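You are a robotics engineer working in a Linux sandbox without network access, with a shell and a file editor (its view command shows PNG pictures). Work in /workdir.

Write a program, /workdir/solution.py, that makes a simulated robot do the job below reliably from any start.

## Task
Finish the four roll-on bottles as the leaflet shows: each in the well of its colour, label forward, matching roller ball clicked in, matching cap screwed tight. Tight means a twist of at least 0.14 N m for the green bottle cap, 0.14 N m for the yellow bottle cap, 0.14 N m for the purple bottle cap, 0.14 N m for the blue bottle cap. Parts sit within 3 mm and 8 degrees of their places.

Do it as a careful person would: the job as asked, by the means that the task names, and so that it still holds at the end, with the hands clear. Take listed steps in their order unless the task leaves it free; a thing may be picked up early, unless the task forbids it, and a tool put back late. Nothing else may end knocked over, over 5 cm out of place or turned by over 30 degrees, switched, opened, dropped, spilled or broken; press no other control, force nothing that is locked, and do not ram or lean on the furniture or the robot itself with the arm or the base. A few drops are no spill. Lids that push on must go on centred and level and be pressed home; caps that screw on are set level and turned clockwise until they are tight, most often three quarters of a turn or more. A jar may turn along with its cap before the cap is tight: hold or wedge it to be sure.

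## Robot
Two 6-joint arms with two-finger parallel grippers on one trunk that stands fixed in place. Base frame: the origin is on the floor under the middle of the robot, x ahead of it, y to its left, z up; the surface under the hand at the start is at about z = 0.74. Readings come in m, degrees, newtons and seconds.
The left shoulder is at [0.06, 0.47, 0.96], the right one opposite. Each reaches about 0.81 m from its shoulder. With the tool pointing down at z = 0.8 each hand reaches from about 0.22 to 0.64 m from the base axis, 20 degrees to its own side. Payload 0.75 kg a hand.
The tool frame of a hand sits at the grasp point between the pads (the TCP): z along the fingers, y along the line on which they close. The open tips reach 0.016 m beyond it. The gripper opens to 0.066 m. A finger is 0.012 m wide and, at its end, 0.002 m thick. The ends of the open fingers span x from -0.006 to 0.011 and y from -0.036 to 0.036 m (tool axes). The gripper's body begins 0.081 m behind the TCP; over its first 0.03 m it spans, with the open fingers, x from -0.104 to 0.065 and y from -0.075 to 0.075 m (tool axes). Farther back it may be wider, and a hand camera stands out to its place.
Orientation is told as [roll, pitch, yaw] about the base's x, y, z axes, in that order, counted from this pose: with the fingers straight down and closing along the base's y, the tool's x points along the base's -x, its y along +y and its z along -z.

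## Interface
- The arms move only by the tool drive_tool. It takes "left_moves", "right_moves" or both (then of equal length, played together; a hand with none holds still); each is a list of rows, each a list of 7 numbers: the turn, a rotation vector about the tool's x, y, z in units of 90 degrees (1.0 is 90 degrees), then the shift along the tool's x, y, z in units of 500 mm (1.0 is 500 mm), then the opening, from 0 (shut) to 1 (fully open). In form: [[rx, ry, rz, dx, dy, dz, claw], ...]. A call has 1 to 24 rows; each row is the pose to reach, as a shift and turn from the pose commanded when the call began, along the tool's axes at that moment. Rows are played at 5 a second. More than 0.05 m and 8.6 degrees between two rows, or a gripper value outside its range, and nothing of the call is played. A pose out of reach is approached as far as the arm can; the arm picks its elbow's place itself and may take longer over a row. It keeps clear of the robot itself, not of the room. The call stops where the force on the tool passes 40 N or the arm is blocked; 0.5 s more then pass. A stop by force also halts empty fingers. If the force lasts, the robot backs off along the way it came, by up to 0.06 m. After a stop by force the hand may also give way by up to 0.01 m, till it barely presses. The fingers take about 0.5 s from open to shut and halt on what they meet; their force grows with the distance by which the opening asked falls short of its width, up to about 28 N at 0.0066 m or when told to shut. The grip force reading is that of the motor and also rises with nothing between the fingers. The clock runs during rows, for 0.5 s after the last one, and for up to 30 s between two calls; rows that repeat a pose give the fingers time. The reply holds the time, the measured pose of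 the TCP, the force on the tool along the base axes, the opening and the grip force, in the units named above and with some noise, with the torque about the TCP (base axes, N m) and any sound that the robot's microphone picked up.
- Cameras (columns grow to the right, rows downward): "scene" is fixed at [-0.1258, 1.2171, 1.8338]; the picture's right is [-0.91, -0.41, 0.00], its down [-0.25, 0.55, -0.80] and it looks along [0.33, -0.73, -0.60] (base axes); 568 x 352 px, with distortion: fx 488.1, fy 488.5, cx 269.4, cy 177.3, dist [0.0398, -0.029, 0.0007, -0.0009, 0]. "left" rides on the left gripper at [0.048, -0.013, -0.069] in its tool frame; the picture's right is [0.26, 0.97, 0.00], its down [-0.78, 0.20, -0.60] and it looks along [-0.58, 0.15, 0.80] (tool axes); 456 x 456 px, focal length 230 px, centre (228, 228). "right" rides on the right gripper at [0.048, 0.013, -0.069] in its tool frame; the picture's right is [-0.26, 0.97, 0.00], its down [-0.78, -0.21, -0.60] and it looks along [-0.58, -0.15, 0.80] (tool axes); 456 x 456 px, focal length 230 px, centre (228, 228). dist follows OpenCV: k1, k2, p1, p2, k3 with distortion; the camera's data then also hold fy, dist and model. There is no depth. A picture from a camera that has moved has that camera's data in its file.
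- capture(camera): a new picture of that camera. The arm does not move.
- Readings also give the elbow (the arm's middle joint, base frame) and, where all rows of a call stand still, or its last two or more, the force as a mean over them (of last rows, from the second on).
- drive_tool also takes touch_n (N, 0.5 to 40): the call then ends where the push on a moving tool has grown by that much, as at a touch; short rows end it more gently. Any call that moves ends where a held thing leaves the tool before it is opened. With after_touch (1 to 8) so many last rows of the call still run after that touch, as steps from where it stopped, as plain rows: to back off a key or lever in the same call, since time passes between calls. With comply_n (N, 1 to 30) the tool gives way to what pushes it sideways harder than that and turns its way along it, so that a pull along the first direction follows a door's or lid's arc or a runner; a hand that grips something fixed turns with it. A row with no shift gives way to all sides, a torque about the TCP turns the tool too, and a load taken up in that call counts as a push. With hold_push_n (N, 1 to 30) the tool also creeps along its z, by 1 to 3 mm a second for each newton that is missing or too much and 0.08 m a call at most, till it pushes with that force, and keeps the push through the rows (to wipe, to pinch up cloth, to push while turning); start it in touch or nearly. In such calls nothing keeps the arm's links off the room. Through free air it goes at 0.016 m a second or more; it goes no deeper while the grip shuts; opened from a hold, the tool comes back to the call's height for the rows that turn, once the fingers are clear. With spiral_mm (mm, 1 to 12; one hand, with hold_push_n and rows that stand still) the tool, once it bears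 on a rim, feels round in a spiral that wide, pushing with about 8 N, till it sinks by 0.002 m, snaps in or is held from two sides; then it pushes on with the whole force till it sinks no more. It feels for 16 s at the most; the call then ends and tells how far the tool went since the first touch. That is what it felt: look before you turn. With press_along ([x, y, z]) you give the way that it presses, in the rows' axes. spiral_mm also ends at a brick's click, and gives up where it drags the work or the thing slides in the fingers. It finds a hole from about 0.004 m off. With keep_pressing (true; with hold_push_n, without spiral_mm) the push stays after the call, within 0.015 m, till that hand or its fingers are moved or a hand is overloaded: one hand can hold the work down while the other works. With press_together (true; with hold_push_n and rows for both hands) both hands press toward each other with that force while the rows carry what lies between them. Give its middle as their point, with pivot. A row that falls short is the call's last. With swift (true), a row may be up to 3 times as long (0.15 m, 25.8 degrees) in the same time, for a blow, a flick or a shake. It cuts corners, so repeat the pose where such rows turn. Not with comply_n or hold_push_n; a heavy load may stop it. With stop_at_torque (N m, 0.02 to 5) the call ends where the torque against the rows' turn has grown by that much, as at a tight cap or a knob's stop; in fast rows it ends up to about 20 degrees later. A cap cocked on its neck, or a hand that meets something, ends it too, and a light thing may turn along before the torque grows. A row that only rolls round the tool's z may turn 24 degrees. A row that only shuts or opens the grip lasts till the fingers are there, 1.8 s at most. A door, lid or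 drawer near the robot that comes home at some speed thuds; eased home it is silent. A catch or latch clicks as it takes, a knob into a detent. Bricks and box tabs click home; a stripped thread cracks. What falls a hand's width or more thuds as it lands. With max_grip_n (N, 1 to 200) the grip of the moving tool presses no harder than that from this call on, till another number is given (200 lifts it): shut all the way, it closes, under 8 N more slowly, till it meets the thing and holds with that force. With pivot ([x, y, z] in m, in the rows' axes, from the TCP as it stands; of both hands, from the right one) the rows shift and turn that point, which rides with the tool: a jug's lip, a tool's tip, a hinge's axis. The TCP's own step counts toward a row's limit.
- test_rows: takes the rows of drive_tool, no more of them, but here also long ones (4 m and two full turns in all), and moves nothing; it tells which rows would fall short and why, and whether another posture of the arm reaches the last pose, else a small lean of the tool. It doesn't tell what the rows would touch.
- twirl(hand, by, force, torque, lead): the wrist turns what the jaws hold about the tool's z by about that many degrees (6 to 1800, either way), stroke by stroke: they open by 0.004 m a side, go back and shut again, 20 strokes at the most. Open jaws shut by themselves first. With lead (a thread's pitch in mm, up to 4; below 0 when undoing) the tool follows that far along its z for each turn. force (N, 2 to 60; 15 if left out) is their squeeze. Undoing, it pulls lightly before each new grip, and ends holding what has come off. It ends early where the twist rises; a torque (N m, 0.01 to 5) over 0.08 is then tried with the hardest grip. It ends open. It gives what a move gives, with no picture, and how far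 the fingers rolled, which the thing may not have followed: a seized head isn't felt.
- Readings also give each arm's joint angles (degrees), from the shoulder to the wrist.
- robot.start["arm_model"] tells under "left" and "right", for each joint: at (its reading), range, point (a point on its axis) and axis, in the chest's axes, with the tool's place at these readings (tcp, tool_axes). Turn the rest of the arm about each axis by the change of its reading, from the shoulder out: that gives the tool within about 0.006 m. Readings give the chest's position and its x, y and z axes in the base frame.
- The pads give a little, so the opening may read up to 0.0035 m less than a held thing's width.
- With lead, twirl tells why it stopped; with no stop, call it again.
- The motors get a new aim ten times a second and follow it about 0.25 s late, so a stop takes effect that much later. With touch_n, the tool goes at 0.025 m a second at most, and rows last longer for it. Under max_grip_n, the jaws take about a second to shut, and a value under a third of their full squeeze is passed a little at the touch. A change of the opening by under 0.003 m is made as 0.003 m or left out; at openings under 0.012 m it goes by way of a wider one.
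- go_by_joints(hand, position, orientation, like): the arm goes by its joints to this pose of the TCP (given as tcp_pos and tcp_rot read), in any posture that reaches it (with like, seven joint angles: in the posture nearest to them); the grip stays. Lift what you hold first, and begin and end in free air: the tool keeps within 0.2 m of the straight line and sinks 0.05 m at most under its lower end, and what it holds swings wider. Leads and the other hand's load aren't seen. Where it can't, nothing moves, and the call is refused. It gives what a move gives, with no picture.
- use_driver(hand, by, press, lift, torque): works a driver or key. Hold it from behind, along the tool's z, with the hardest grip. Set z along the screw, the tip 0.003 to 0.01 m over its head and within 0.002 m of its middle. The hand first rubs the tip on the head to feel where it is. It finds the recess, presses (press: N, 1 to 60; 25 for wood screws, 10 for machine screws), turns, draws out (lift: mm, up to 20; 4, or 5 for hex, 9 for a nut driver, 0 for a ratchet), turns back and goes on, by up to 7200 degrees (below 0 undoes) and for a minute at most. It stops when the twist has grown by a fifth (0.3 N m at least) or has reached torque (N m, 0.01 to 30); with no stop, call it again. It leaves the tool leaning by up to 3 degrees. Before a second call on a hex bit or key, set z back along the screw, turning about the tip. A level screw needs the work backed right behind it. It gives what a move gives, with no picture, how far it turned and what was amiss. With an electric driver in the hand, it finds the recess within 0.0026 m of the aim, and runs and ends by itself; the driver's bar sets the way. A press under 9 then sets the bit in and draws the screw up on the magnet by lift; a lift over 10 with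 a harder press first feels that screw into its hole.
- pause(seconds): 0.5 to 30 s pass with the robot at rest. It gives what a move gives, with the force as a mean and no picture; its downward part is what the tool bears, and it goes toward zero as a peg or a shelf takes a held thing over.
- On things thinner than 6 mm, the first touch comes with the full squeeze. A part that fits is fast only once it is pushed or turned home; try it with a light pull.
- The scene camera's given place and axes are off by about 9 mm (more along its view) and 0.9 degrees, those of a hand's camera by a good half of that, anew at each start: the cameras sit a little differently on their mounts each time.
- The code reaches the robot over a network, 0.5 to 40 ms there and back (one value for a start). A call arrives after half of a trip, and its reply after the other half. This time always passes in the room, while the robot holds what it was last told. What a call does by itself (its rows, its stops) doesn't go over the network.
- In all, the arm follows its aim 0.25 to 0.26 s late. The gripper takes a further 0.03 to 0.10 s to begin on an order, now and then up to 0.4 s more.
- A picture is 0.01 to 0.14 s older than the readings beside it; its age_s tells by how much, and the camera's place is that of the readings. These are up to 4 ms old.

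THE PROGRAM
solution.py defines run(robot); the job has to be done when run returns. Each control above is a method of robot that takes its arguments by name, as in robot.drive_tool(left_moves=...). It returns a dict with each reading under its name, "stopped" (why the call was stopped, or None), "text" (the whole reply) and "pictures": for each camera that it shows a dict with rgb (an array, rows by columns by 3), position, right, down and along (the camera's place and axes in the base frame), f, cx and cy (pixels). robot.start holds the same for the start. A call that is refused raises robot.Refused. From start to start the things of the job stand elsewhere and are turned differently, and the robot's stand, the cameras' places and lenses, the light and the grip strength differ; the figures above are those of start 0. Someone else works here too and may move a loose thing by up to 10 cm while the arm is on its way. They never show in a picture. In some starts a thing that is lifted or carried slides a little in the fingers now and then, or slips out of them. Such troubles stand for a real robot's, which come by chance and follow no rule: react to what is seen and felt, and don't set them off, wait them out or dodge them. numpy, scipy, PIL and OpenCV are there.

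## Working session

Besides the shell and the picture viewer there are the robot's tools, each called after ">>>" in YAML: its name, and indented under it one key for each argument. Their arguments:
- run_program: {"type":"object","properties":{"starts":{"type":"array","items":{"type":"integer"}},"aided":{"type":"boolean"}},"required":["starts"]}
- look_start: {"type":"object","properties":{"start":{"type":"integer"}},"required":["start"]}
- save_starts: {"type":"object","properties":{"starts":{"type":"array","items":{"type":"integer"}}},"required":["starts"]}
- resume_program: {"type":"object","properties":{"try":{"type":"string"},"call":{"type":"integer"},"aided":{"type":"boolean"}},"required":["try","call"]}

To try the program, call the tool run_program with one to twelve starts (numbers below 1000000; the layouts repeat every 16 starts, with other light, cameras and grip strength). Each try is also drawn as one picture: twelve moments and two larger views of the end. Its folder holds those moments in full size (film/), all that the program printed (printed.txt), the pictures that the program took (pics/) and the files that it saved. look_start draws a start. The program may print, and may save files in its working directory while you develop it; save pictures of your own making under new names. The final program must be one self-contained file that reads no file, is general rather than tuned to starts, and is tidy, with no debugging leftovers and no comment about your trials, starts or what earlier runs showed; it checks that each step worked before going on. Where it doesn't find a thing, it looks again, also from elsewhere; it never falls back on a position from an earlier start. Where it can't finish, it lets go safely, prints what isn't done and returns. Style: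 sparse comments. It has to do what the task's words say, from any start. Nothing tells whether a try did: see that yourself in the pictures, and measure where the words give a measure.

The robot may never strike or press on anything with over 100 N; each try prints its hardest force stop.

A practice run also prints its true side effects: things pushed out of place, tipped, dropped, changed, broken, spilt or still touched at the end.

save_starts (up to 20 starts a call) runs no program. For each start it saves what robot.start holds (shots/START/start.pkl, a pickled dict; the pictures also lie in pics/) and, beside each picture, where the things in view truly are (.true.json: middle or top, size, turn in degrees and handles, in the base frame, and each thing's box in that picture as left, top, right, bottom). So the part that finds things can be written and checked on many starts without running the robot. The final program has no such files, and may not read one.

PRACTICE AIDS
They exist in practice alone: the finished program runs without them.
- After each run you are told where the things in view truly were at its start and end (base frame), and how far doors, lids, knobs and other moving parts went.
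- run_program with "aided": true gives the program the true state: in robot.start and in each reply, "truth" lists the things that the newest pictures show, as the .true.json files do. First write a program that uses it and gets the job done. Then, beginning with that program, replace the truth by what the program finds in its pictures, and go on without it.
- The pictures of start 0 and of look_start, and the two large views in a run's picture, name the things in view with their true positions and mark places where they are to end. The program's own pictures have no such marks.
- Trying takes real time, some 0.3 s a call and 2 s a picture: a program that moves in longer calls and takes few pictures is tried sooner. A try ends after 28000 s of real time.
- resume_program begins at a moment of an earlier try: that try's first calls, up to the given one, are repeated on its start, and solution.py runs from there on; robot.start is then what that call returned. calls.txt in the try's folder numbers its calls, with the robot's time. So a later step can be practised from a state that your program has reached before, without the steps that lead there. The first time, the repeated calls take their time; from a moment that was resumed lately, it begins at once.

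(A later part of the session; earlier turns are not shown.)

View /workdir/v/a.png

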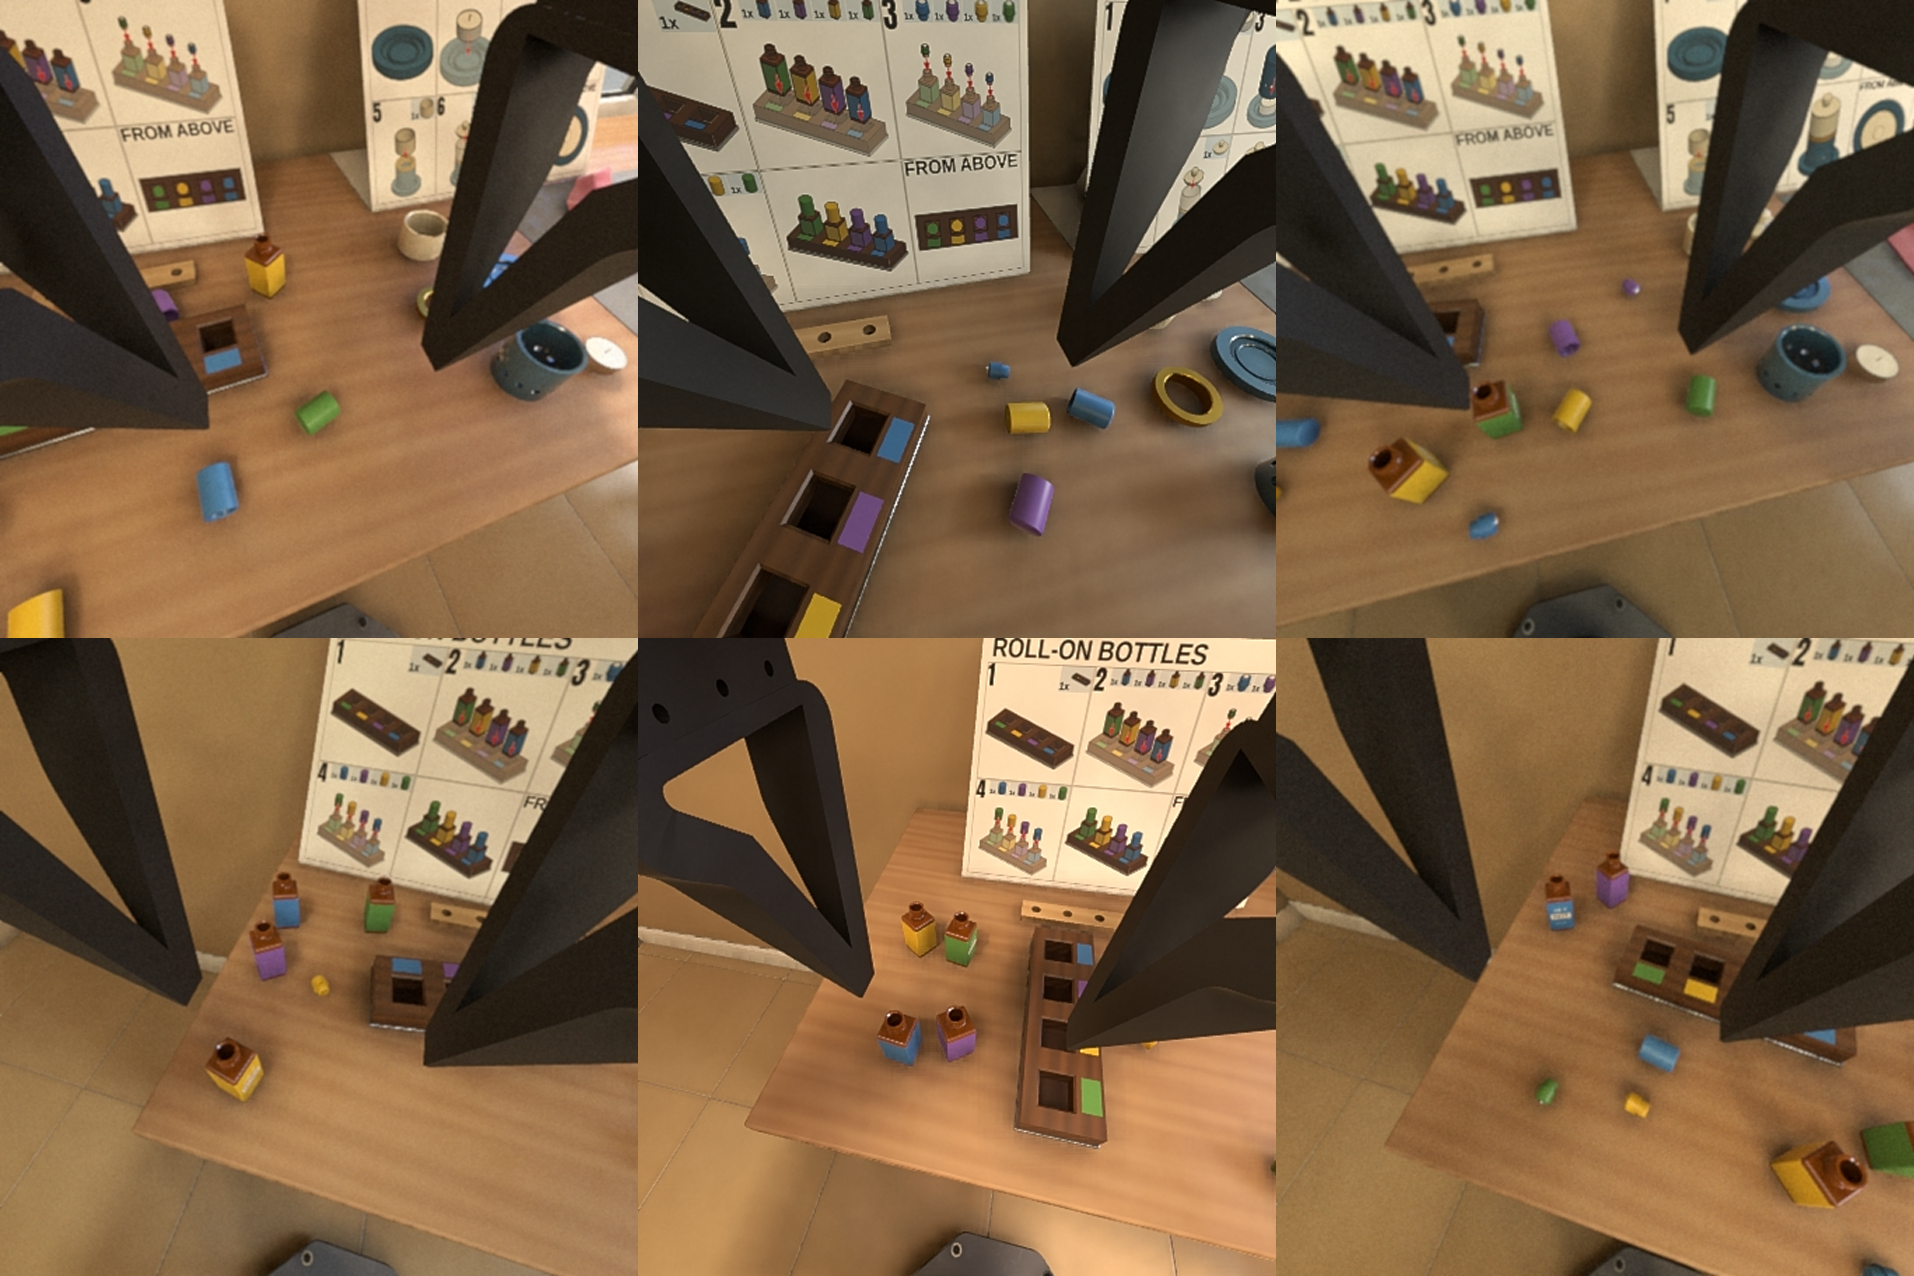

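```bash
cd /workdir; cat > dev/base0.py <<'E'
import numpy as np, cv2, time, pickle
from scipy.spatial.transform import Rotation as Rot
R0=np.diag([-1.,1,-1])
def rpy2R(r): return Rot.from_euler('xyz',r,degrees=True).as_matrix()@R0
def R2rpy(R): return Rot.from_matrix(R@R0).as_euler('xyz',degrees=True)
LOG=[]
class Arm:
    def __init__(s,robot,side):
        s.robot,s.side=robot,side
        s.take(robot.start); s.cp=s.p.copy(); s.cR=s.R.copy(); s.g=1.
    def take(s,r):
        s.r=r; s.p=np.array(r[s.side+'_tcp_pos']); s.R=rpy2R(r[s.side+'_tcp_rot']); s.q=np.array(r[s.side+'_joint angles'])
    def jump(s,p,R,**k):
        r=s.robot.go_by_joints(hand=s.side,position=[float(x) for x in p],orientation=[float(x) for x in R2rpy(R)],**k)
        s.take(r); s.cp=np.array(p,float); s.cR=R; return r
    def move(s,p=None,R=None,g=None,step=0.045,hold=0,**k):
        p=s.cp if p is None else np.array(p,float); R=s.cR if R is None else R
        if g is not None: s.g=g
        while True:
            d=s.cR.T@(p-s.cp); w=Rot.from_matrix(s.cR.T@R).as_rotvec()
            n=int(max(1,np.ceil(np.linalg.norm(d)/step),np.ceil(np.degrees(np.linalg.norm(w))/8)))
            m=min(n,24-hold)
            rows=[[*map(float,w*i/n/(np.pi/2)),*map(float,d*i/n/.5),float(s.g)] for i in range(1,m+1)]
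            rows+=[rows[-1]]*hold
            r=s.robot.drive_tool(**{s.side+'_moves':rows},**k); s.take(r)
            s.cp=s.cp+s.cR@d*m/n; s.cR=s.cR@Rot.from_rotvec(w*m/n).as_matrix()
            if m==n or r['stopped']: return r
    def look(s,tag='',cam=None):
        r=s.robot.capture(camera=cam or s.side); s.take(r)
        LOG.append(dict(tag=tag,side=s.side,cp=s.cp.copy(),cR=s.cR.copy(),r={k:v for k,v in r.items()}))
        return r
    def err(s): return np.round((s.p-s.cp)*1000,1), np.round(Rot.from_matrix(s.R@s.cR.T).as_rotvec(degrees=True),1)
def savelog(): pickle.dump(LOG,open('log.pkl','wb'))
def aim(target,dist,yaw,tilt,side):
    """pose so that the camera looks at target from dist; tilt: pitch of the tool"""
    R=rpy2R([0,-tilt,yaw]); sg=-1 if side=='left' else 1
    c=np.array([.048,.013*sg,-.069]); al=np.array([-.58,-.15*sg,.8])
    dn=np.array([-.78,-.2*sg,-.6])
    v=al-0.35*dn; v/=np.linalg.norm(v)
    return np.array(target)-R@(c+v*dist),R
E
cat > dev/e1.py <<'E'
def run(robot):
    L=Arm(robot,'left'); Rr=Arm(robot,'right')
    T={t['name']:t for t in robot.start['truth']} if isinstance(robot.start['truth'],list) else robot.start['truth']
    print(type(robot.start['truth']), list(T)[:30])
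    t=time.time(); r=Rr.jump([.3,-.3,1.0],rpy2R([0,0,0])); print(time.time()-t, r.keys(), r['pictures'].keys()); print(r['text']); print(Rr.err())
    t=time.time(); r=L.move(L.cp+[0,0,-.02]); print(time.time()-t, r['pictures'].keys()); print(r['text'])
    t=time.time(); r=L.look(); print(time.time()-t, r['pictures'].keys()); print(r['text'])
    for arm,name,yaws in [(L,'purple roller ball insert',[0,45]),(L,'blue roller ball insert',[0,-45,45]),(Rr,'yellow roller ball insert',[-30,60]),(Rr,'yellow bottle cap',[-40,50]),(Rr,'green bottle cap',[0,])]:
        c=np.array(T[name]['centre'])
        for y in yaws:
            R=rpy2R([0,0,y])
            arm.move([c[0],c[1],.87],R); arm.move([c[0],c[1],.775],R); print(name,y,arm.err(),arm.r['time_s'],arm.r['stopped']); arm.look(name); print(arm.err())
            arm.move([c[0],c[1],.87],R)
        if name=='blue roller ball insert':
            for nm in ['purple roll-on bottle','blue roll-on bottle']:
                c=np.array(T[nm]['centre'])
                for tilt in (0,30):
                    R=rpy2R([0,-tilt,0])
                    arm.move([c[0],c[1],.88],R); arm.move([c[0],c[1],.84],R); arm.look(nm); print(arm.err()); arm.move([c[0],c[1],.88],R)
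            arm.move([.47,.09,.87],rpy2R([0,0,0])); arm.look('rack'); arm.move([.58,.05,.88],rpy2R([0,-10,0])); arm.look('holder')
            arm.move([.3,.35,1.0],rpy2R([0,0,0]))
    savelog()
E
cat dev/base0.py dev/e1.py > solution.py
```

```text
(no output)
```

>>> run_program:
  starts: [0]
  aided: true

```text
start 0: the program crashed; ended at 2 s after 3 calls; force stops 0; side effects: none; picture: runs/003_start0/film.png
truly, at the start (base frame, m): bottle rack middle [0.466, 0.049, 0.756], turned -91.0 degrees; green roll-on bottle middle [0.382, 0.087, 0.777], turned -26.0 degrees; yellow roll-on bottle middle [0.431, -0.139, 0.777], turned 155.0 degrees; purple roll-on bottle middle [0.322, 0.28, 0.777], turned 37.0 degrees; blue roll-on bottle middle [0.558, 0.153, 0.777], turned -100.0 degrees; green roller ball insert middle [0.571, -0.195, 0.748], turned -18.0 degrees; green bottle cap middle [0.509, -0.134, 0.752], turned 77.0 degrees; yellow roller ball insert middle [0.309, -0.077, 0.749], turned -117.0 degrees; yellow bottle cap middle [0.308, 0.012, 0.752], turned 50.0 degrees; purple roller ball insert middle [0.37, 0.171, 0.749], turned -48.0 degrees; purple bottle cap middle [0.331, -0.264, 0.752], turned -41.0 degrees; blue roller ball insert middle [0.497, 0.268, 0.748], turned -138.0 degrees; blue bottle cap middle [0.563, -0.267, 0.752], turned 157.0 degrees; roller holder middle [0.575, 0.01, 0.746], turned -90.0 degrees; brass collar middle [0.435, -0.335, 0.747], turned -90.0 degrees; warmer chimney middle [0.34, -0.37, 0.767], turned -90.0 degrees
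truly, at the end (base frame, m): bottle rack middle [0.466, 0.049, 0.756], turned -91.0 degrees; green roll-on bottle middle [0.382, 0.087, 0.777], turned -26.0 degrees; yellow roll-on bottle middle [0.431, -0.139, 0.777], turned 155.0 degrees; purple roll-on bottle middle [0.322, 0.28, 0.777], turned 37.0 degrees; blue roll-on bottle middle [0.558, 0.153, 0.777], turned -100.0 degrees; green roller ball insert middle [0.571, -0.195, 0.748], turned -18.0 degrees; green bottle cap middle [0.509, -0.134, 0.752], turned 77.0 degrees; yellow roller ball insert middle [0.309, -0.077, 0.749], turned -117.0 degrees; yellow bottle cap middle [0.308, 0.012, 0.752], turned 50.0 degrees; purple roller ball insert middle [0.37, 0.171, 0.749], turned -48.0 degrees; purple bottle cap middle [0.331, -0.264, 0.752], turned -41.0 degrees; blue roller ball insert middle [0.497, 0.268, 0.748], turned -138.0 degrees; blue bottle cap middle [0.563, -0.267, 0.752], turned 157.0 degrees; warmer chimney middle [0.34, -0.37, 0.767], turned -90.0 degrees; brass collar middle [0.435, -0.335, 0.747], turned -90.0 degrees; tea light middle [0.33, -0.46, 0.748], turned -90.0 degrees
st_torque', 'right_gripper_width', 'right_grasp_force', 'right_joint angles', 'right_elbow', 'chest position', 'chest axes', 'truth', 'pictures']) dict_keys([])
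time_s: 1.6
left_tcp_pos: [0.31, 0.1715, 1.06]
left_tcp_rot: [0.8, 0.4, -0.1]
left_ft_force: [1.3, -0.5, 0.1]
left_wrist_torque: [-0.04, -0.02, 0.05]
left_gripper_width: 0.0659
left_grasp_force: 0.1
left_joint angles: [50.1, 6.4, 0.0, 82.1, -0.1, 92.4, 50.0]
left_elbow: [0.1192, 0.3991, 1.2521]
right_tcp_pos: [0.3001, -0.3001, 0.9947]
right_tcp_rot: [-0.8, 1.1, 0.0]
right_ft_force: [2.8, 2.5, 0.3]
right_wrist_torque: [-0.09, 0.08, -0.01]
right_gripper_width: 0.0659
right_grasp_force: 0.1
right_joint angles: [35.3, -9.8, 0.0, 113.6, 0.0, 77.7, 35.3]
right_elbow: [0.0661, -0.4659, 1.2658]
chest position: [0.0002, -0.0001, 0.96]
chest axes: [[1.0, 0.0, 0.0], [0.0, 1.0, 0.0], [0.0, 0.0, 1.0]]
(array([ 0.1, -0.1, -5.3]), array([-0.8,  1.1,  0. ]))
0.29770946502685547 dict_keys([])
time_s: 2.3
left_tcp_pos: [0.3102, 0.1711, 1.0424]
left_tcp_rot: [0.7, 0.3, -0.1]
left_ft_force: [1.6, -1.8, 1.2]
left_wrist_torque: [0.05, 0.12, 0.0]
left_gripper_width: 0.0659
left_grasp_force: 0.0
left_joint angles: [50.1, 6.4, 0.0, 85.4, -0.1, 89.0, 50.0]
left_elbow: [0.1192, 0.3991, 1.2521]
right_tcp_pos: [0.2997, -0.3004, 0.9947]
right_tcp_rot: [-0.8, 1.1, 0.0]
right_ft_force: [3.2, 3.1, 0.7]
right_wrist_torque: [-0.15, 0.12, 0.01]
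right_gripper_width: 0.0659
right_grasp_force: 0.0
right_joint angles: [35.3, -9.9, 0.0, 113.7, 0.0, 77.7, 35.3]
right_elbow: [0.0661, -0.4659, 1.2658]
left joints allow a turn about the tool's z of: [220.0, -120.0]
chest position: [0.0002, -0.0001, 0.96]
chest axes: [[1.0, 0.0, 0.0], [0.0, 1.0, 0.0], [0.0, 0.0, 1.0]]
Traceback (most recent call last):
  File "solution.py", line 47, in run
    t=time.time(); r=L.look(); print(time.time()-t, r['pictures'].keys()); print(r['text'])
                     ~~~~~~^^
  File "solution.py", line 29, in look
    r=s.robot.capture(camera=cam or s.side); s.take(r)
                                             ~~~~~~^^^
  File "solution.py", line 12, in take
    s.r=r; s.p=np.array(r[s.side+'_tcp_pos']); s.R=rpy2R(r[s.side+'_tcp_rot']); s.q=np.array(r[s.side+'_joint angles'])
                        ~^^^^^^^^^^^^^^^^^^^
KeyError: 'left_tcp_pos'
```

```bash
cd /workdir; python3 - <<'E'
s=open('dev/base0.py').read()
s=s.replace("r=s.robot.capture(camera=cam or s.side); s.take(r)\n","r=s.robot.capture(camera=cam or s.side)\n")
s=s.replace("r={k:v for k,v in r.items()}))","r=dict(s.r),cap=dict(r)))")
open('dev/base0.py','w').write(s)
s=open('dev/e1.py').read()
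s=s.replace("print(time.time()-t, r.keys(), r['pictures'].keys()); print(r['text']);","").replace("r=L.move(L.cp+[0,0,-.02]); print(time.time()-t, r['pictures'].keys()); print(r['text'])","r=L.move(L.cp+[0,0,-.02])").replace("print(time.time()-t, r['pictures'].keys()); print(r['text'])","print(time.time()-t, r.keys(), r['pictures'].keys()); print(r['text'])")
open('dev/e1.py','w').write(s)
E
cat dev/base0.py dev/e1.py > solution.py
```

```text
(no output)
```

>>> run_program:
  starts: [0]
  aided: true

```text
start 0: the program ran to its end; ended at 65 s after 64 calls; force stops 0; side effects: none; picture: runs/004_start0/film.png
truly, at the start (base frame, m): bottle rack middle [0.466, 0.049, 0.756], turned -91.0 degrees; green roll-on bottle middle [0.382, 0.087, 0.777], turned -26.0 degrees; yellow roll-on bottle middle [0.431, -0.139, 0.777], turned 155.0 degrees; purple roll-on bottle middle [0.322, 0.28, 0.777], turned 37.0 degrees; blue roll-on bottle middle [0.558, 0.153, 0.777], turned -100.0 degrees; green roller ball insert middle [0.571, -0.195, 0.748], turned -18.0 degrees; green bottle cap middle [0.509, -0.134, 0.752], turned 77.0 degrees; yellow roller ball insert middle [0.309, -0.077, 0.749], turned -117.0 degrees; yellow bottle cap middle [0.308, 0.012, 0.752], turned 50.0 degrees; purple roller ball insert middle [0.37, 0.171, 0.749], turned -48.0 degrees; purple bottle cap middle [0.331, -0.264, 0.752], turned -41.0 degrees; blue roller ball insert middle [0.497, 0.268, 0.748], turned -138.0 degrees; blue bottle cap middle [0.563, -0.267, 0.752], turned 157.0 degrees; roller holder middle [0.575, 0.01, 0.746], turned -90.0 degrees; brass collar middle [0.435, -0.335, 0.747], turned -90.0 degrees; warmer chimney middle [0.34, -0.37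, 0.767], turned -90.0 degrees
truly, at the end (base frame, m): bottle rack middle [0.466, 0.049, 0.756], turned -91.0 degrees; green roll-on bottle middle [0.382, 0.087, 0.777], turned -26.0 degrees; yellow roll-on bottle middle [0.431, -0.139, 0.777], turned 155.0 degrees; purple roll-on bottle middle [0.322, 0.28, 0.777], turned 37.0 degrees; blue roll-on bottle middle [0.558, 0.153, 0.777], turned -100.0 degrees; green roller ball insert middle [0.571, -0.195, 0.748], turned -18.0 degrees; green bottle cap middle [0.509, -0.134, 0.752], turned 77.0 degrees; yellow roller ball insert middle [0.309, -0.077, 0.749], turned -117.0 degrees; yellow bottle cap middle [0.308, 0.012, 0.752], turned 50.0 degrees; purple roller ball insert middle [0.37, 0.171, 0.749], turned -48.0 degrees; blue roller ball insert middle [0.497, 0.268, 0.748], turned -138.0 degrees; roller holder middle [0.575, 0.01, 0.746], turned -90.0 degrees; melting cup middle [0.54, -0.365, 0.762], turned -90.0 degrees; roll-on leaflet middle [0.737, 0.01, 0.873], turned -90.0 degrees; warmer chimney middle [0.34, -0.37, 0.767], turned -90.0 degrees; warmer base middle [0.45, -0.44, 0.747], turned -90.0 degrees
<class 'list'> ['bottle rack', 'green roll-on bottle', 'yellow roll-on bottle', 'purple roll-on bottle', 'blue roll-on bottle', 'green roller ball insert', 'green bottle cap', 'yellow roller ball insert', 'yellow bottle cap', 'purple roller ball insert', 'purple bottle cap', 'blue roller ball insert', 'blue bottle cap', 'roller holder', 'brass collar', 'warmer chimney']
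(array([ 0.1, -0.1, -5.3]), array([-0.8,  1.1,  0. ]))
0.4795360565185547 dict_keys(['stopped', 'text', 'taken', 'truth', 'pictures']) dict_keys(['left'])
taken
purple roller ball insert 0 (array([ 0.5, -4.4,  3.5]), array([-0.5, -0.3, -0. ])) 5.1 None
(array([ 0.5, -4.4,  3.5]), array([-0.5, -0.3, -0. ]))
purple roller ball insert 45 (array([ 1. , -2.4,  5.7]), array([-0.7, -0.3,  0. ])) 9.1 None
(array([ 1. , -2.4,  5.7]), array([-0.7, -0.3,  0. ]))
blue roller ball insert 0 (array([ 1.9, -3.1,  1.8]), array([-0.5, -0.2, -0. ])) 13.0 None
(array([ 1.9, -3.1,  1.8]), array([-0.5, -0.2, -0. ]))
blue roller ball insert -45 (array([ 1.8, -2.9,  6.5]), array([-0.4,  0. , -0. ])) 17.0 None
(array([ 1.8, -2.9,  6.5]), array([-0.4,  0. , -0. ]))
blue roller ball insert 45 (array([ 0.7, -2.8,  5. ]), array([-0.6, -0. ,  0.1])) 22.2 None
(array([ 0.7, -2.8,  5. ]), array([-0.6, -0. ,  0.1]))
(array([ 2.7, -1. ,  5.3]), array([-0.5, -0.3,  0.1]))
(array([ 2.3, -0.9,  4.2]), array([-0.9, -0.4,  0.8]))
(array([-0.6, -2.8,  4.5]), array([-0.3,  0. , -0. ]))
(array([ 1. , -2. ,  5.4]), array([-0.3,  0.1,  0. ]))
yellow roller ball insert -30 (array([-1.2, -3.1, -1.7]), array([-0.5,  0.1,  0.1])) 43.8 None
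(array([-1.2, -3.1, -1.7]), array([-0.5,  0.1,  0.1]))
yellow roller ball insert 60 (array([-1.2, -2.4, -3. ]), array([-0.5,  0.2, -0.1])) 49.1 None
(array([-1.2, -2.4, -3. ]), array([-0.5,  0.2, -0.1]))
yellow bottle cap -40 (array([ 0.3, -1.9, -3.4]), array([-0.6,  0.2,  0.2])) 54.5 None
(array([ 0.3, -1.9, -3.4]), array([-0.6,  0.2,  0.2]))
yellow bottle cap 50 (array([-0.3, -1.5, -2.4]), array([-0.6,  0.2, -0.3])) 59.7 None
(array([-0.3, -1.5, -2.4]), array([-0.6,  0.2, -0.3]))
green bottle cap 0 (array([-2.3, -3.9, -4.4]), array([-0.3,  0.6,  0. ])) 63.8 None
(array([-2.3, -3.9, -4.4]), array([-0.3,  0.6,  0. ]))
```

```bash
cd /workdir; ls runs/*; cat runs/004*/printed.txt; cat runs/004*/calls.txt | head -20 | cut -c1-300
```

```text
runs/002_start1:
pics

runs/003_start0:
calls.txt
film
film.png
pics
printed.txt
solution.py

runs/004_start0:
calls.txt
film
film.png
log.pkl
pics
printed.txt
solution.py
<class 'list'> ['bottle rack', 'green roll-on bottle', 'yellow roll-on bottle', 'purple roll-on bottle', 'blue roll-on bottle', 'green roller ball insert', 'green bottle cap', 'yellow roller ball insert', 'yellow bottle cap', 'purple roller ball insert', 'purple bottle cap', 'blue roller ball insert', 'blue bottle cap', 'roller holder', 'brass collar', 'warmer chimney']
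(array([ 0.1, -0.1, -5.3]), array([-0.8,  1.1,  0. ]))
0.4795360565185547 dict_keys(['stopped', 'text', 'taken', 'truth', 'pictures']) dict_keys(['left'])
taken
purple roller ball insert 0 (array([ 0.5, -4.4,  3.5]), array([-0.5, -0.3, -0. ])) 5.1 None
(array([ 0.5, -4.4,  3.5]), array([-0.5, -0.3, -0. ]))
purple roller ball insert 45 (array([ 1. , -2.4,  5.7]), array([-0.7, -0.3,  0. ])) 9.1 None
(array([ 1. , -2.4,  5.7]), array([-0.7, -0.3,  0. ]))
blue roller ball insert 0 (array([ 1.9, -3.1,  1.8]), array([-0.5, -0.2, -0. ])) 13.0 None
(array([ 1.9, -3.1,  1.8]), array([-0.5, -0.2, -0. ]))
blue roller ball insert -45 (array([ 1.8, -2.9,  6.5]), array([-0.4,  0. , -0. ])) 17.0 None
(array([ 1.8, -2.9,  6.5]), array([-0.4,  0. , -0. ]))
blue roller ball insert 45 (array([ 0.7, -2.8,  5. ]), array([-0.6, -0. ,  0.1])) 22.2 None
(array([ 0.7, -2.8,  5. ]), array([-0.6, -0. ,  0.1]))
(array([ 2.7, -1. ,  5.3]), array([-0.5, -0.3,  0.1]))
(array([ 2.3, -0.9,  4.2]), array([-0.9, -0.4,  0.8]))
(array([-0.6, -2.8,  4.5]), array([-0.3,  0. , -0. ]))
(array([ 1. , -2. ,  5.4]), array([-0.3,  0.1,  0. ]))
yellow roller ball insert -30 (array([-1.2, -3.1, -1.7]), array([-0.5,  0.1,  0.1])) 43.8 None
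(array([-1.2, -3.1, -1.7]), array([-0.5,  0.1,  0.1]))
yellow roller ball insert 60 (array([-1.2, -2.4, -3. ]), array([-0.5,  0.2, -0.1])) 49.1 None
(array([-1.2, -2.4, -3. ]), array([-0.5,  0.2, -0.1]))
yellow bottle cap -40 (array([ 0.3, -1.9, -3.4]), array([-0.6,  0.2,  0.2])) 54.5 None
(array([ 0.3, -1.9, -3.4]), array([-0.6,  0.2,  0.2]))
yellow bottle cap 50 (array([-0.3, -1.5, -2.4]), array([-0.6,  0.2, -0.3])) 59.7 None
(array([-0.3, -1.5, -2.4]), array([-0.6,  0.2, -0.3]))
green bottle cap 0 (array([-2.3, -3.9, -4.4]), array([-0.3,  0.6,  0. ])) 63.8 None
(array([-2.3, -3.9, -4.4]), array([-0.3,  0.6,  0. ]))
1 1.6 s go_by_joints
2 2.5 s drive_tool
3 2.5 s capture
4 4.0 s drive_tool
5 5.1 s drive_tool
6 5.1 s capture
7 6.3 s drive_tool
8 8.0 s drive_tool
9 9.1 s drive_tool
10 9.1 s capture
11 10.2 s drive_tool
12 11.9 s drive_tool
13 13.0 s drive_tool
14 13.0 s capture
15 14.2 s drive_tool
16 15.9 s drive_tool
17 17.0 s drive_tool
18 17.0 s capture
19 18.1 s drive_tool
20 21.1 s drive_tool
```

```bash
cd /workdir; cat > dev/ml.py <<'E'
import pickle, numpy as np, cv2, sys
def montage(ims,cols,fn,scale=1,labels=None):
    out=[]
    for k,im in enumerate(ims):
        im=np.ascontiguousarray(im)
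        if scale!=1: im=cv2.resize(im,None,fx=scale,fy=scale,interpolation=cv2.INTER_CUBIC)
        else: im=im.copy()
        cv2.putText(im,str(labels[k] if labels else k),(3,14),0,0.45,(255,255,0),1)
        out.append(im)
    h=max(i.shape[0] for i in out); w=max(i.shape[1] for i in out)
    out=[np.pad(i,((0,h-i.shape[0]),(0,w-i.shape[1]),(0,0))) for i in out]
    while len(out)%cols: out.append(np.zeros_like(out[0]))
    cv2.imwrite(fn,np.vstack([np.hstack(out[r:r+cols]) for r in range(0,len(out),cols)])[...,::-1])
if __name__=='__main__':
    L=pickle.load(open(sys.argv[1]+'/log.pkl','rb'))
    ims=[list(l['cap']['pictures'].values())[0]['rgb'][::-1,::-1] for l in L]
    montage(ims,5,'v/a.png',0.85,[f"{i} {l['tag']}" for i,l in enumerate(L)])
E
python3 dev/ml.py runs/004_start0
```

```text
(no output)
```

View /workdir/v/a.png

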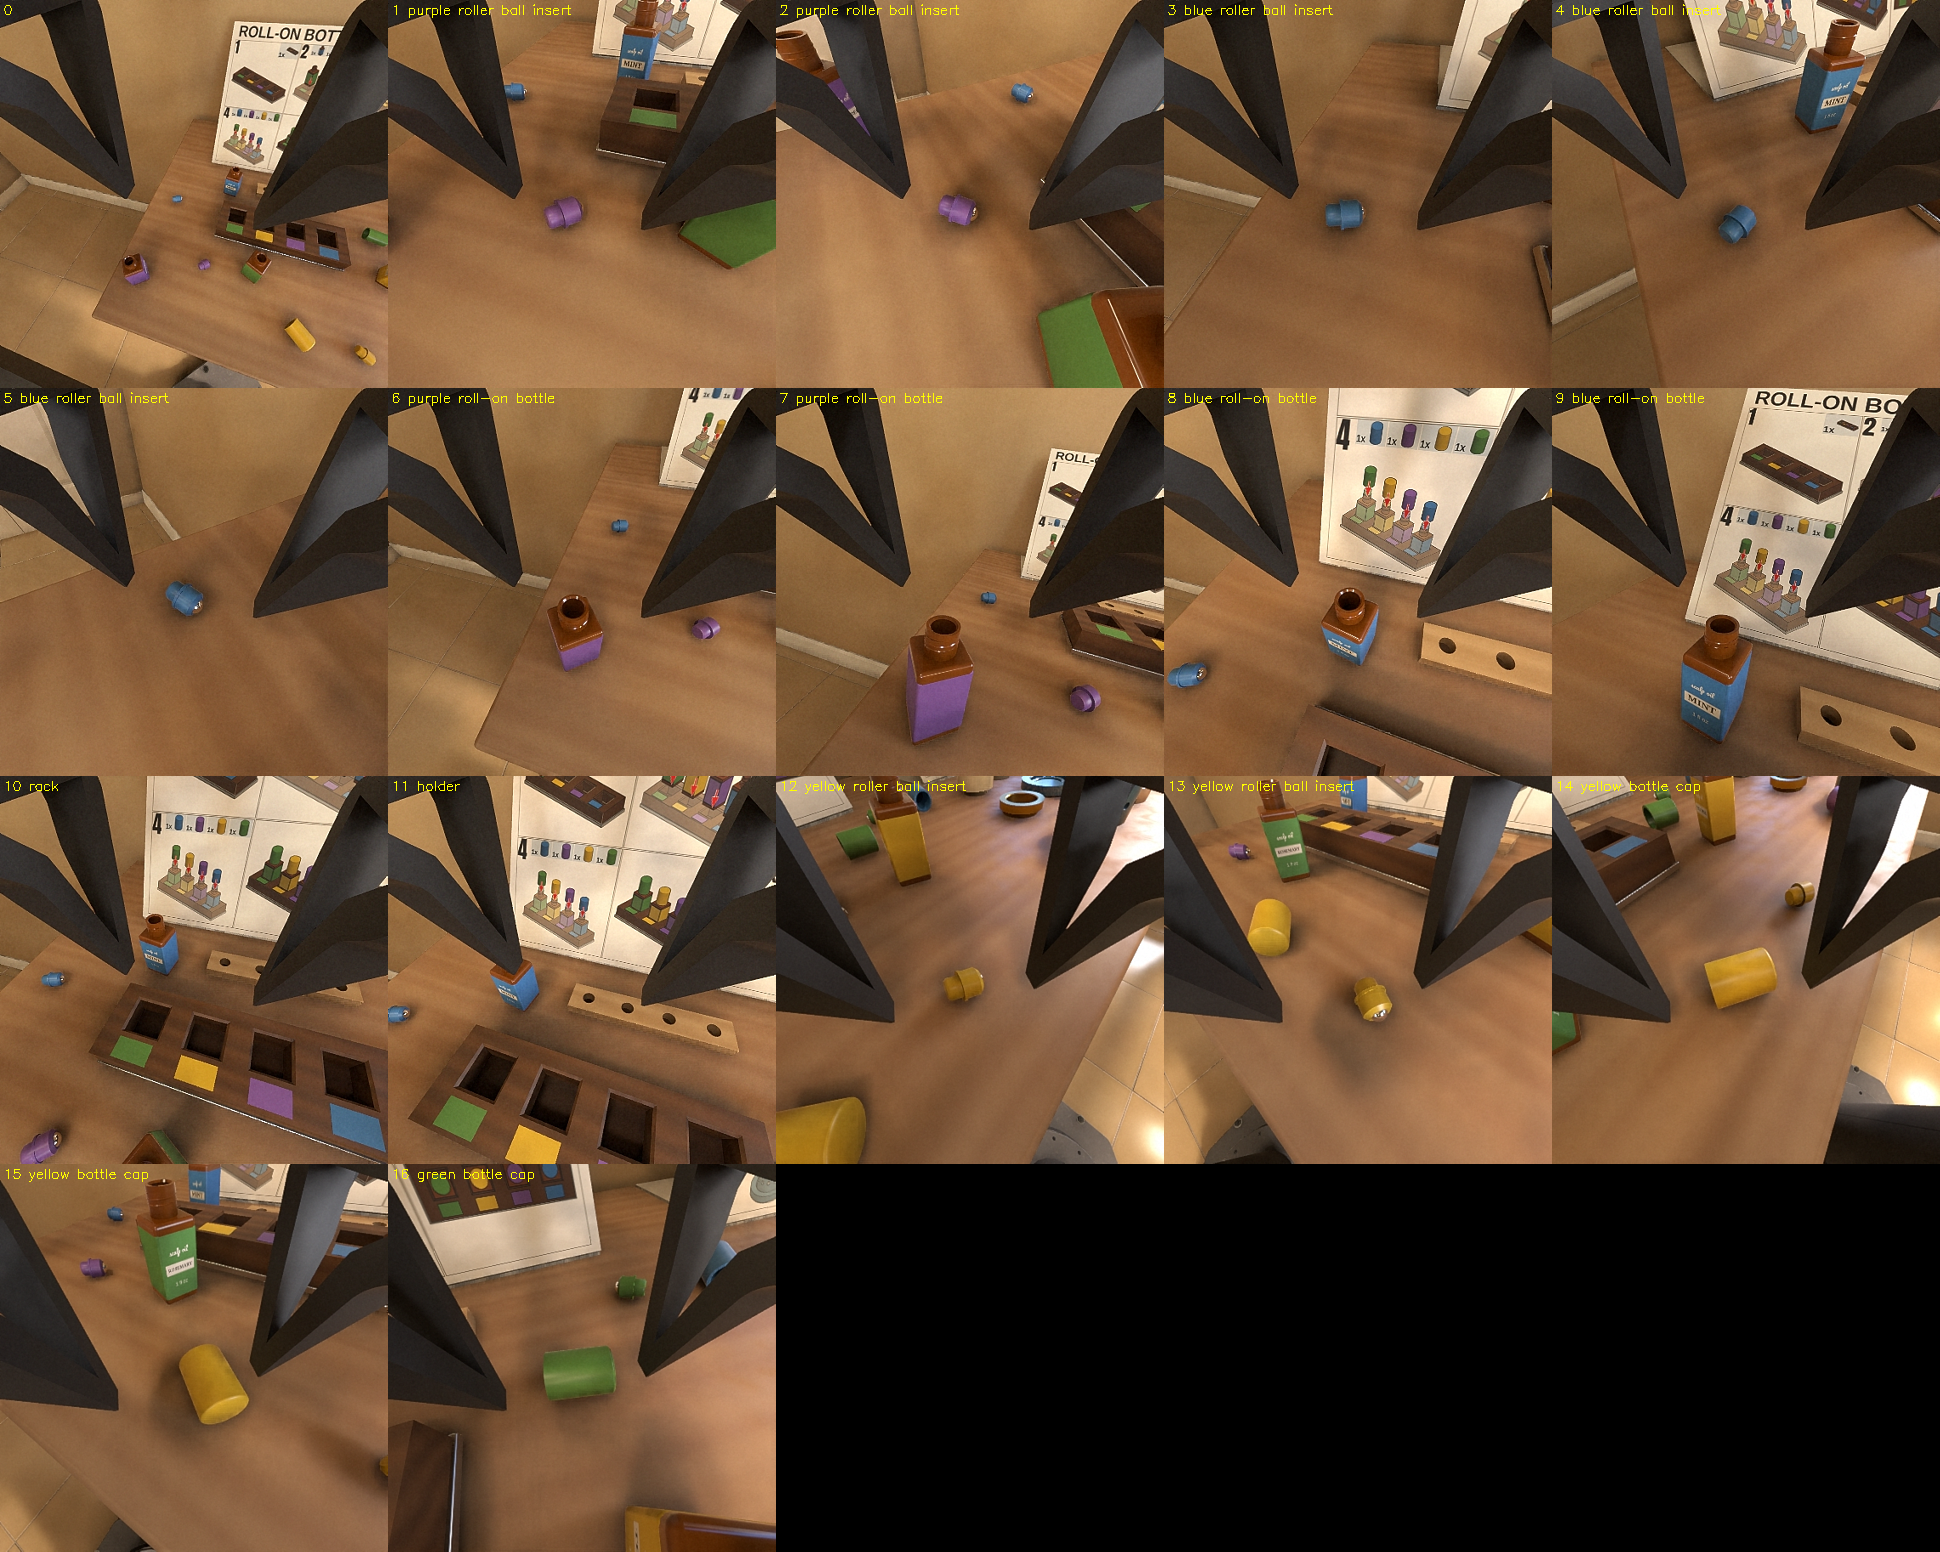

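View /workdir/runs/004_start0/film.png

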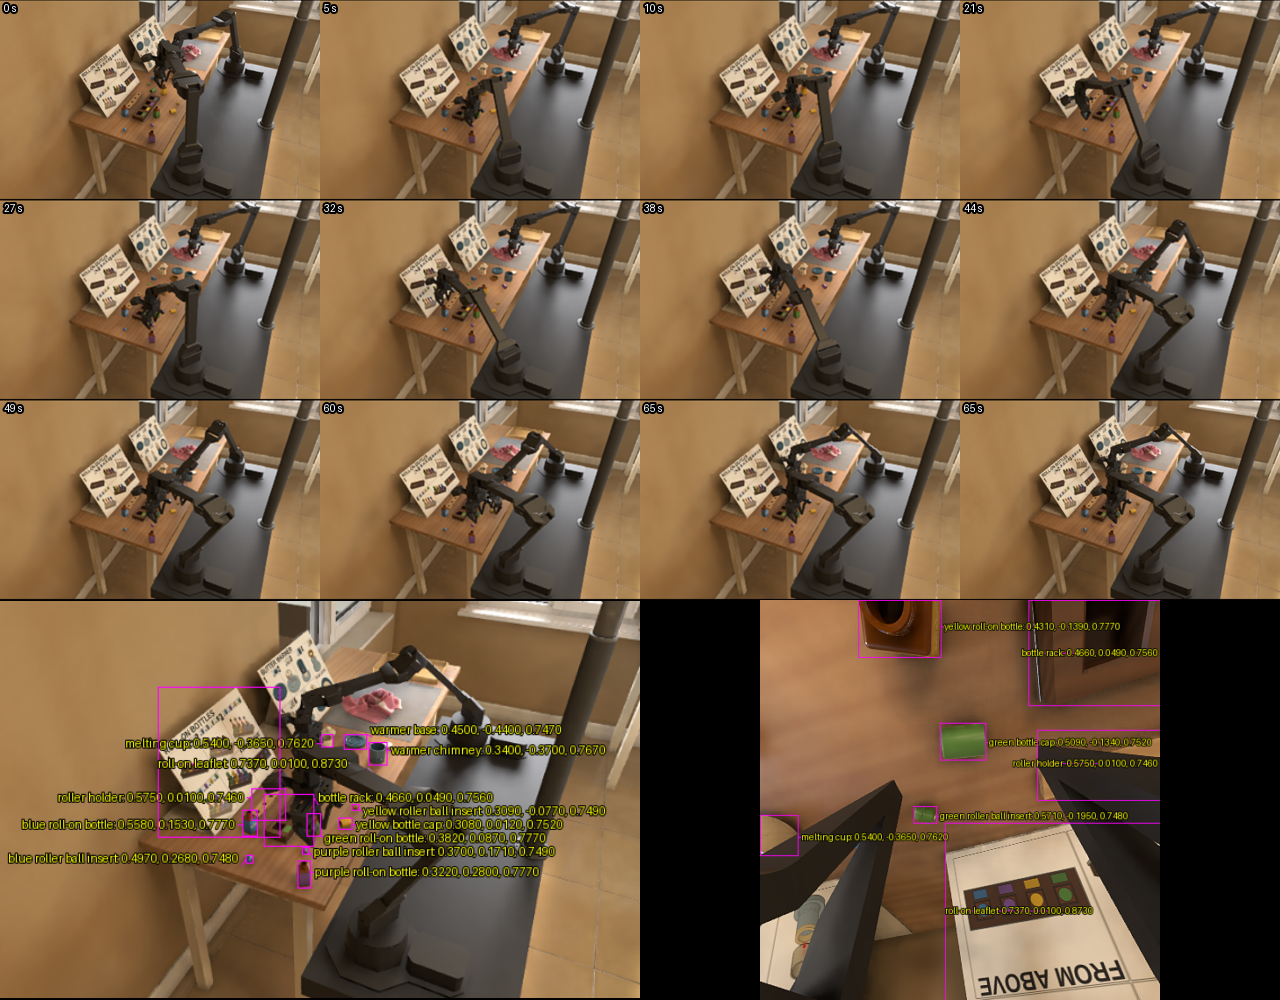

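```bash
cd /workdir; cat > dev/z.py <<'E'
import pickle, numpy as np, cv2, sys
sys.path.insert(0,'dev')
from ml import montage
L=pickle.load(open('runs/004_start0/log.pkl','rb'))
ims=[list(l['cap']['pictures'].values())[0]['rgb'][::-1,::-1] for l in L]
def crop(i,x,y,h=45):
    x=int((x-388*(i%5))/.85); y=int((y-388*(i//5))/.85)
    return ims[i][max(y-h,0):y+h,max(x-h,0):x+h]
C=[crop(1,565,213),crop(2,958,210),crop(3,1345,214),crop(5,184,598),crop(12,963,984),crop(13,1372,998),crop(6,575,625),crop(7,942,650),crop(9,1720,650),crop(15,165,1205),crop(14,1740,977,50),crop(16,580,1372,50)]
montage(C,4,'v/a.png',4.5)
print(L[1]['cap']['truth'][:3]); print({k:v for k,v in L[1]['cap']['pictures']['left'].items() if k!='rgb'})
for l in L[-1:]:
    for t in l['cap']['truth']: print(t)
E
python3 dev/z.py
```

```text
[{'name': 'bottle rack', 'centre': [0.466, 0.049, 0.756], 'size': [0.236, 0.076, 0.032], 'yaw': -91.0, 'tilt': 0, 'foot_top_z': [0.74, 0.772]}, {'name': 'green roll-on bottle', 'centre': [0.382, 0.087, 0.777], 'size': [0.03, 0.03, 0.074], 'yaw': -26.0, 'tilt': 0, 'foot_top_z': [0.74, 0.814]}, {'name': 'yellow roll-on bottle', 'centre': [0.431, -0.139, 0.777], 'size': [0.03, 0.03, 0.074], 'yaw': 155.0, 'tilt': 0, 'foot_top_z': [0.74, 0.814]}]
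{'position': array([0.3221, 0.1545, 0.8471]), 'right': array([-0.2562,  0.9666, -0.0086]), 'down': array([0.7731, 0.2103, 0.5984]), 'along': array([ 0.5802,  0.1466, -0.8011]), 'f': 230.4, 'cx': 228.0, 'cy': 228.0, 'age_s': 0.025}
{'name': 'bottle rack', 'centre': [0.466, 0.049, 0.756], 'size': [0.236, 0.076, 0.032], 'yaw': -91.0, 'tilt': 0, 'foot_top_z': [0.74, 0.772]}
{'name': 'green roll-on bottle', 'centre': [0.382, 0.087, 0.777], 'size': [0.03, 0.03, 0.074], 'yaw': -26.0, 'tilt': 0, 'foot_top_z': [0.74, 0.814]}
{'name': 'yellow roll-on bottle', 'centre': [0.431, -0.139, 0.777], 'size': [0.03, 0.03, 0.074], 'yaw': 155.0, 'tilt': 0, 'foot_top_z': [0.74, 0.814]}
{'name': 'purple roll-on bottle', 'centre': [0.322, 0.28, 0.777], 'size': [0.03, 0.03, 0.074], 'yaw': 37.0, 'tilt': 0, 'foot_top_z': [0.74, 0.814]}
{'name': 'blue roll-on bottle', 'centre': [0.558, 0.153, 0.777], 'size': [0.03, 0.03, 0.074], 'yaw': -100.0, 'tilt': 0, 'foot_top_z': [0.74, 0.814]}
{'name': 'green roller ball insert', 'centre': [0.571, -0.195, 0.748], 'size': [0.018, 0.018, 0.023], 'yaw': -18.0, 'tilt': 95, 'foot_top_z': [0.737, 0.76]}
{'name': 'green bottle cap', 'centre': [0.509, -0.134, 0.752], 'size': [0.025, 0.025, 0.033], 'yaw': 77.0, 'tilt': 90, 'foot_top_z': [0.74, 0.765]}
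{'name': 'yellow roller ball insert', 'centre': [0.309, -0.077, 0.749], 'size': [0.018, 0.018, 0.023], 'yaw': -117.0, 'tilt': 95, 'foot_top_z': [0.739, 0.758]}
{'name': 'yellow bottle cap', 'centre': [0.308, 0.012, 0.752], 'size': [0.025, 0.025, 0.033], 'yaw': 50.0, 'tilt': 90, 'foot_top_z': [0.74, 0.765]}
{'name': 'purple roller ball insert', 'centre': [0.37, 0.171, 0.749], 'size': [0.018, 0.018, 0.023], 'yaw': -48.0, 'tilt': 95, 'foot_top_z': [0.739, 0.758]}
{'name': 'blue roller ball insert', 'centre': [0.497, 0.268, 0.748], 'size': [0.018, 0.018, 0.023], 'yaw': -138.0, 'tilt': 95, 'foot_top_z': [0.737, 0.76]}
{'name': 'blue bottle cap', 'centre': [0.563, -0.267, 0.752], 'size': [0.025, 0.025, 0.033], 'yaw': 157.0, 'tilt': 90, 'foot_top_z': [0.74, 0.765]}
{'name': 'roller holder', 'centre': [0.575, 0.01, 0.746], 'size': [0.172, 0.032, 0.012], 'yaw': -90.0, 'tilt': 0, 'foot_top_z': [0.74, 0.752]}
{'name': 'brass collar', 'centre': [0.435, -0.335, 0.747], 'size': [0.058, 0.058, 0.015], 'yaw': -90.0, 'tilt': 0, 'foot_top_z': [0.74, 0.755]}
{'name': 'roll-on leaflet', 'centre': [0.737, 0.01, 0.873], 'size': [0.42, 0.193, 0.265], 'yaw': -90.0, 'tilt': 0, 'foot_top_z': [0.74, 1.005]}
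```

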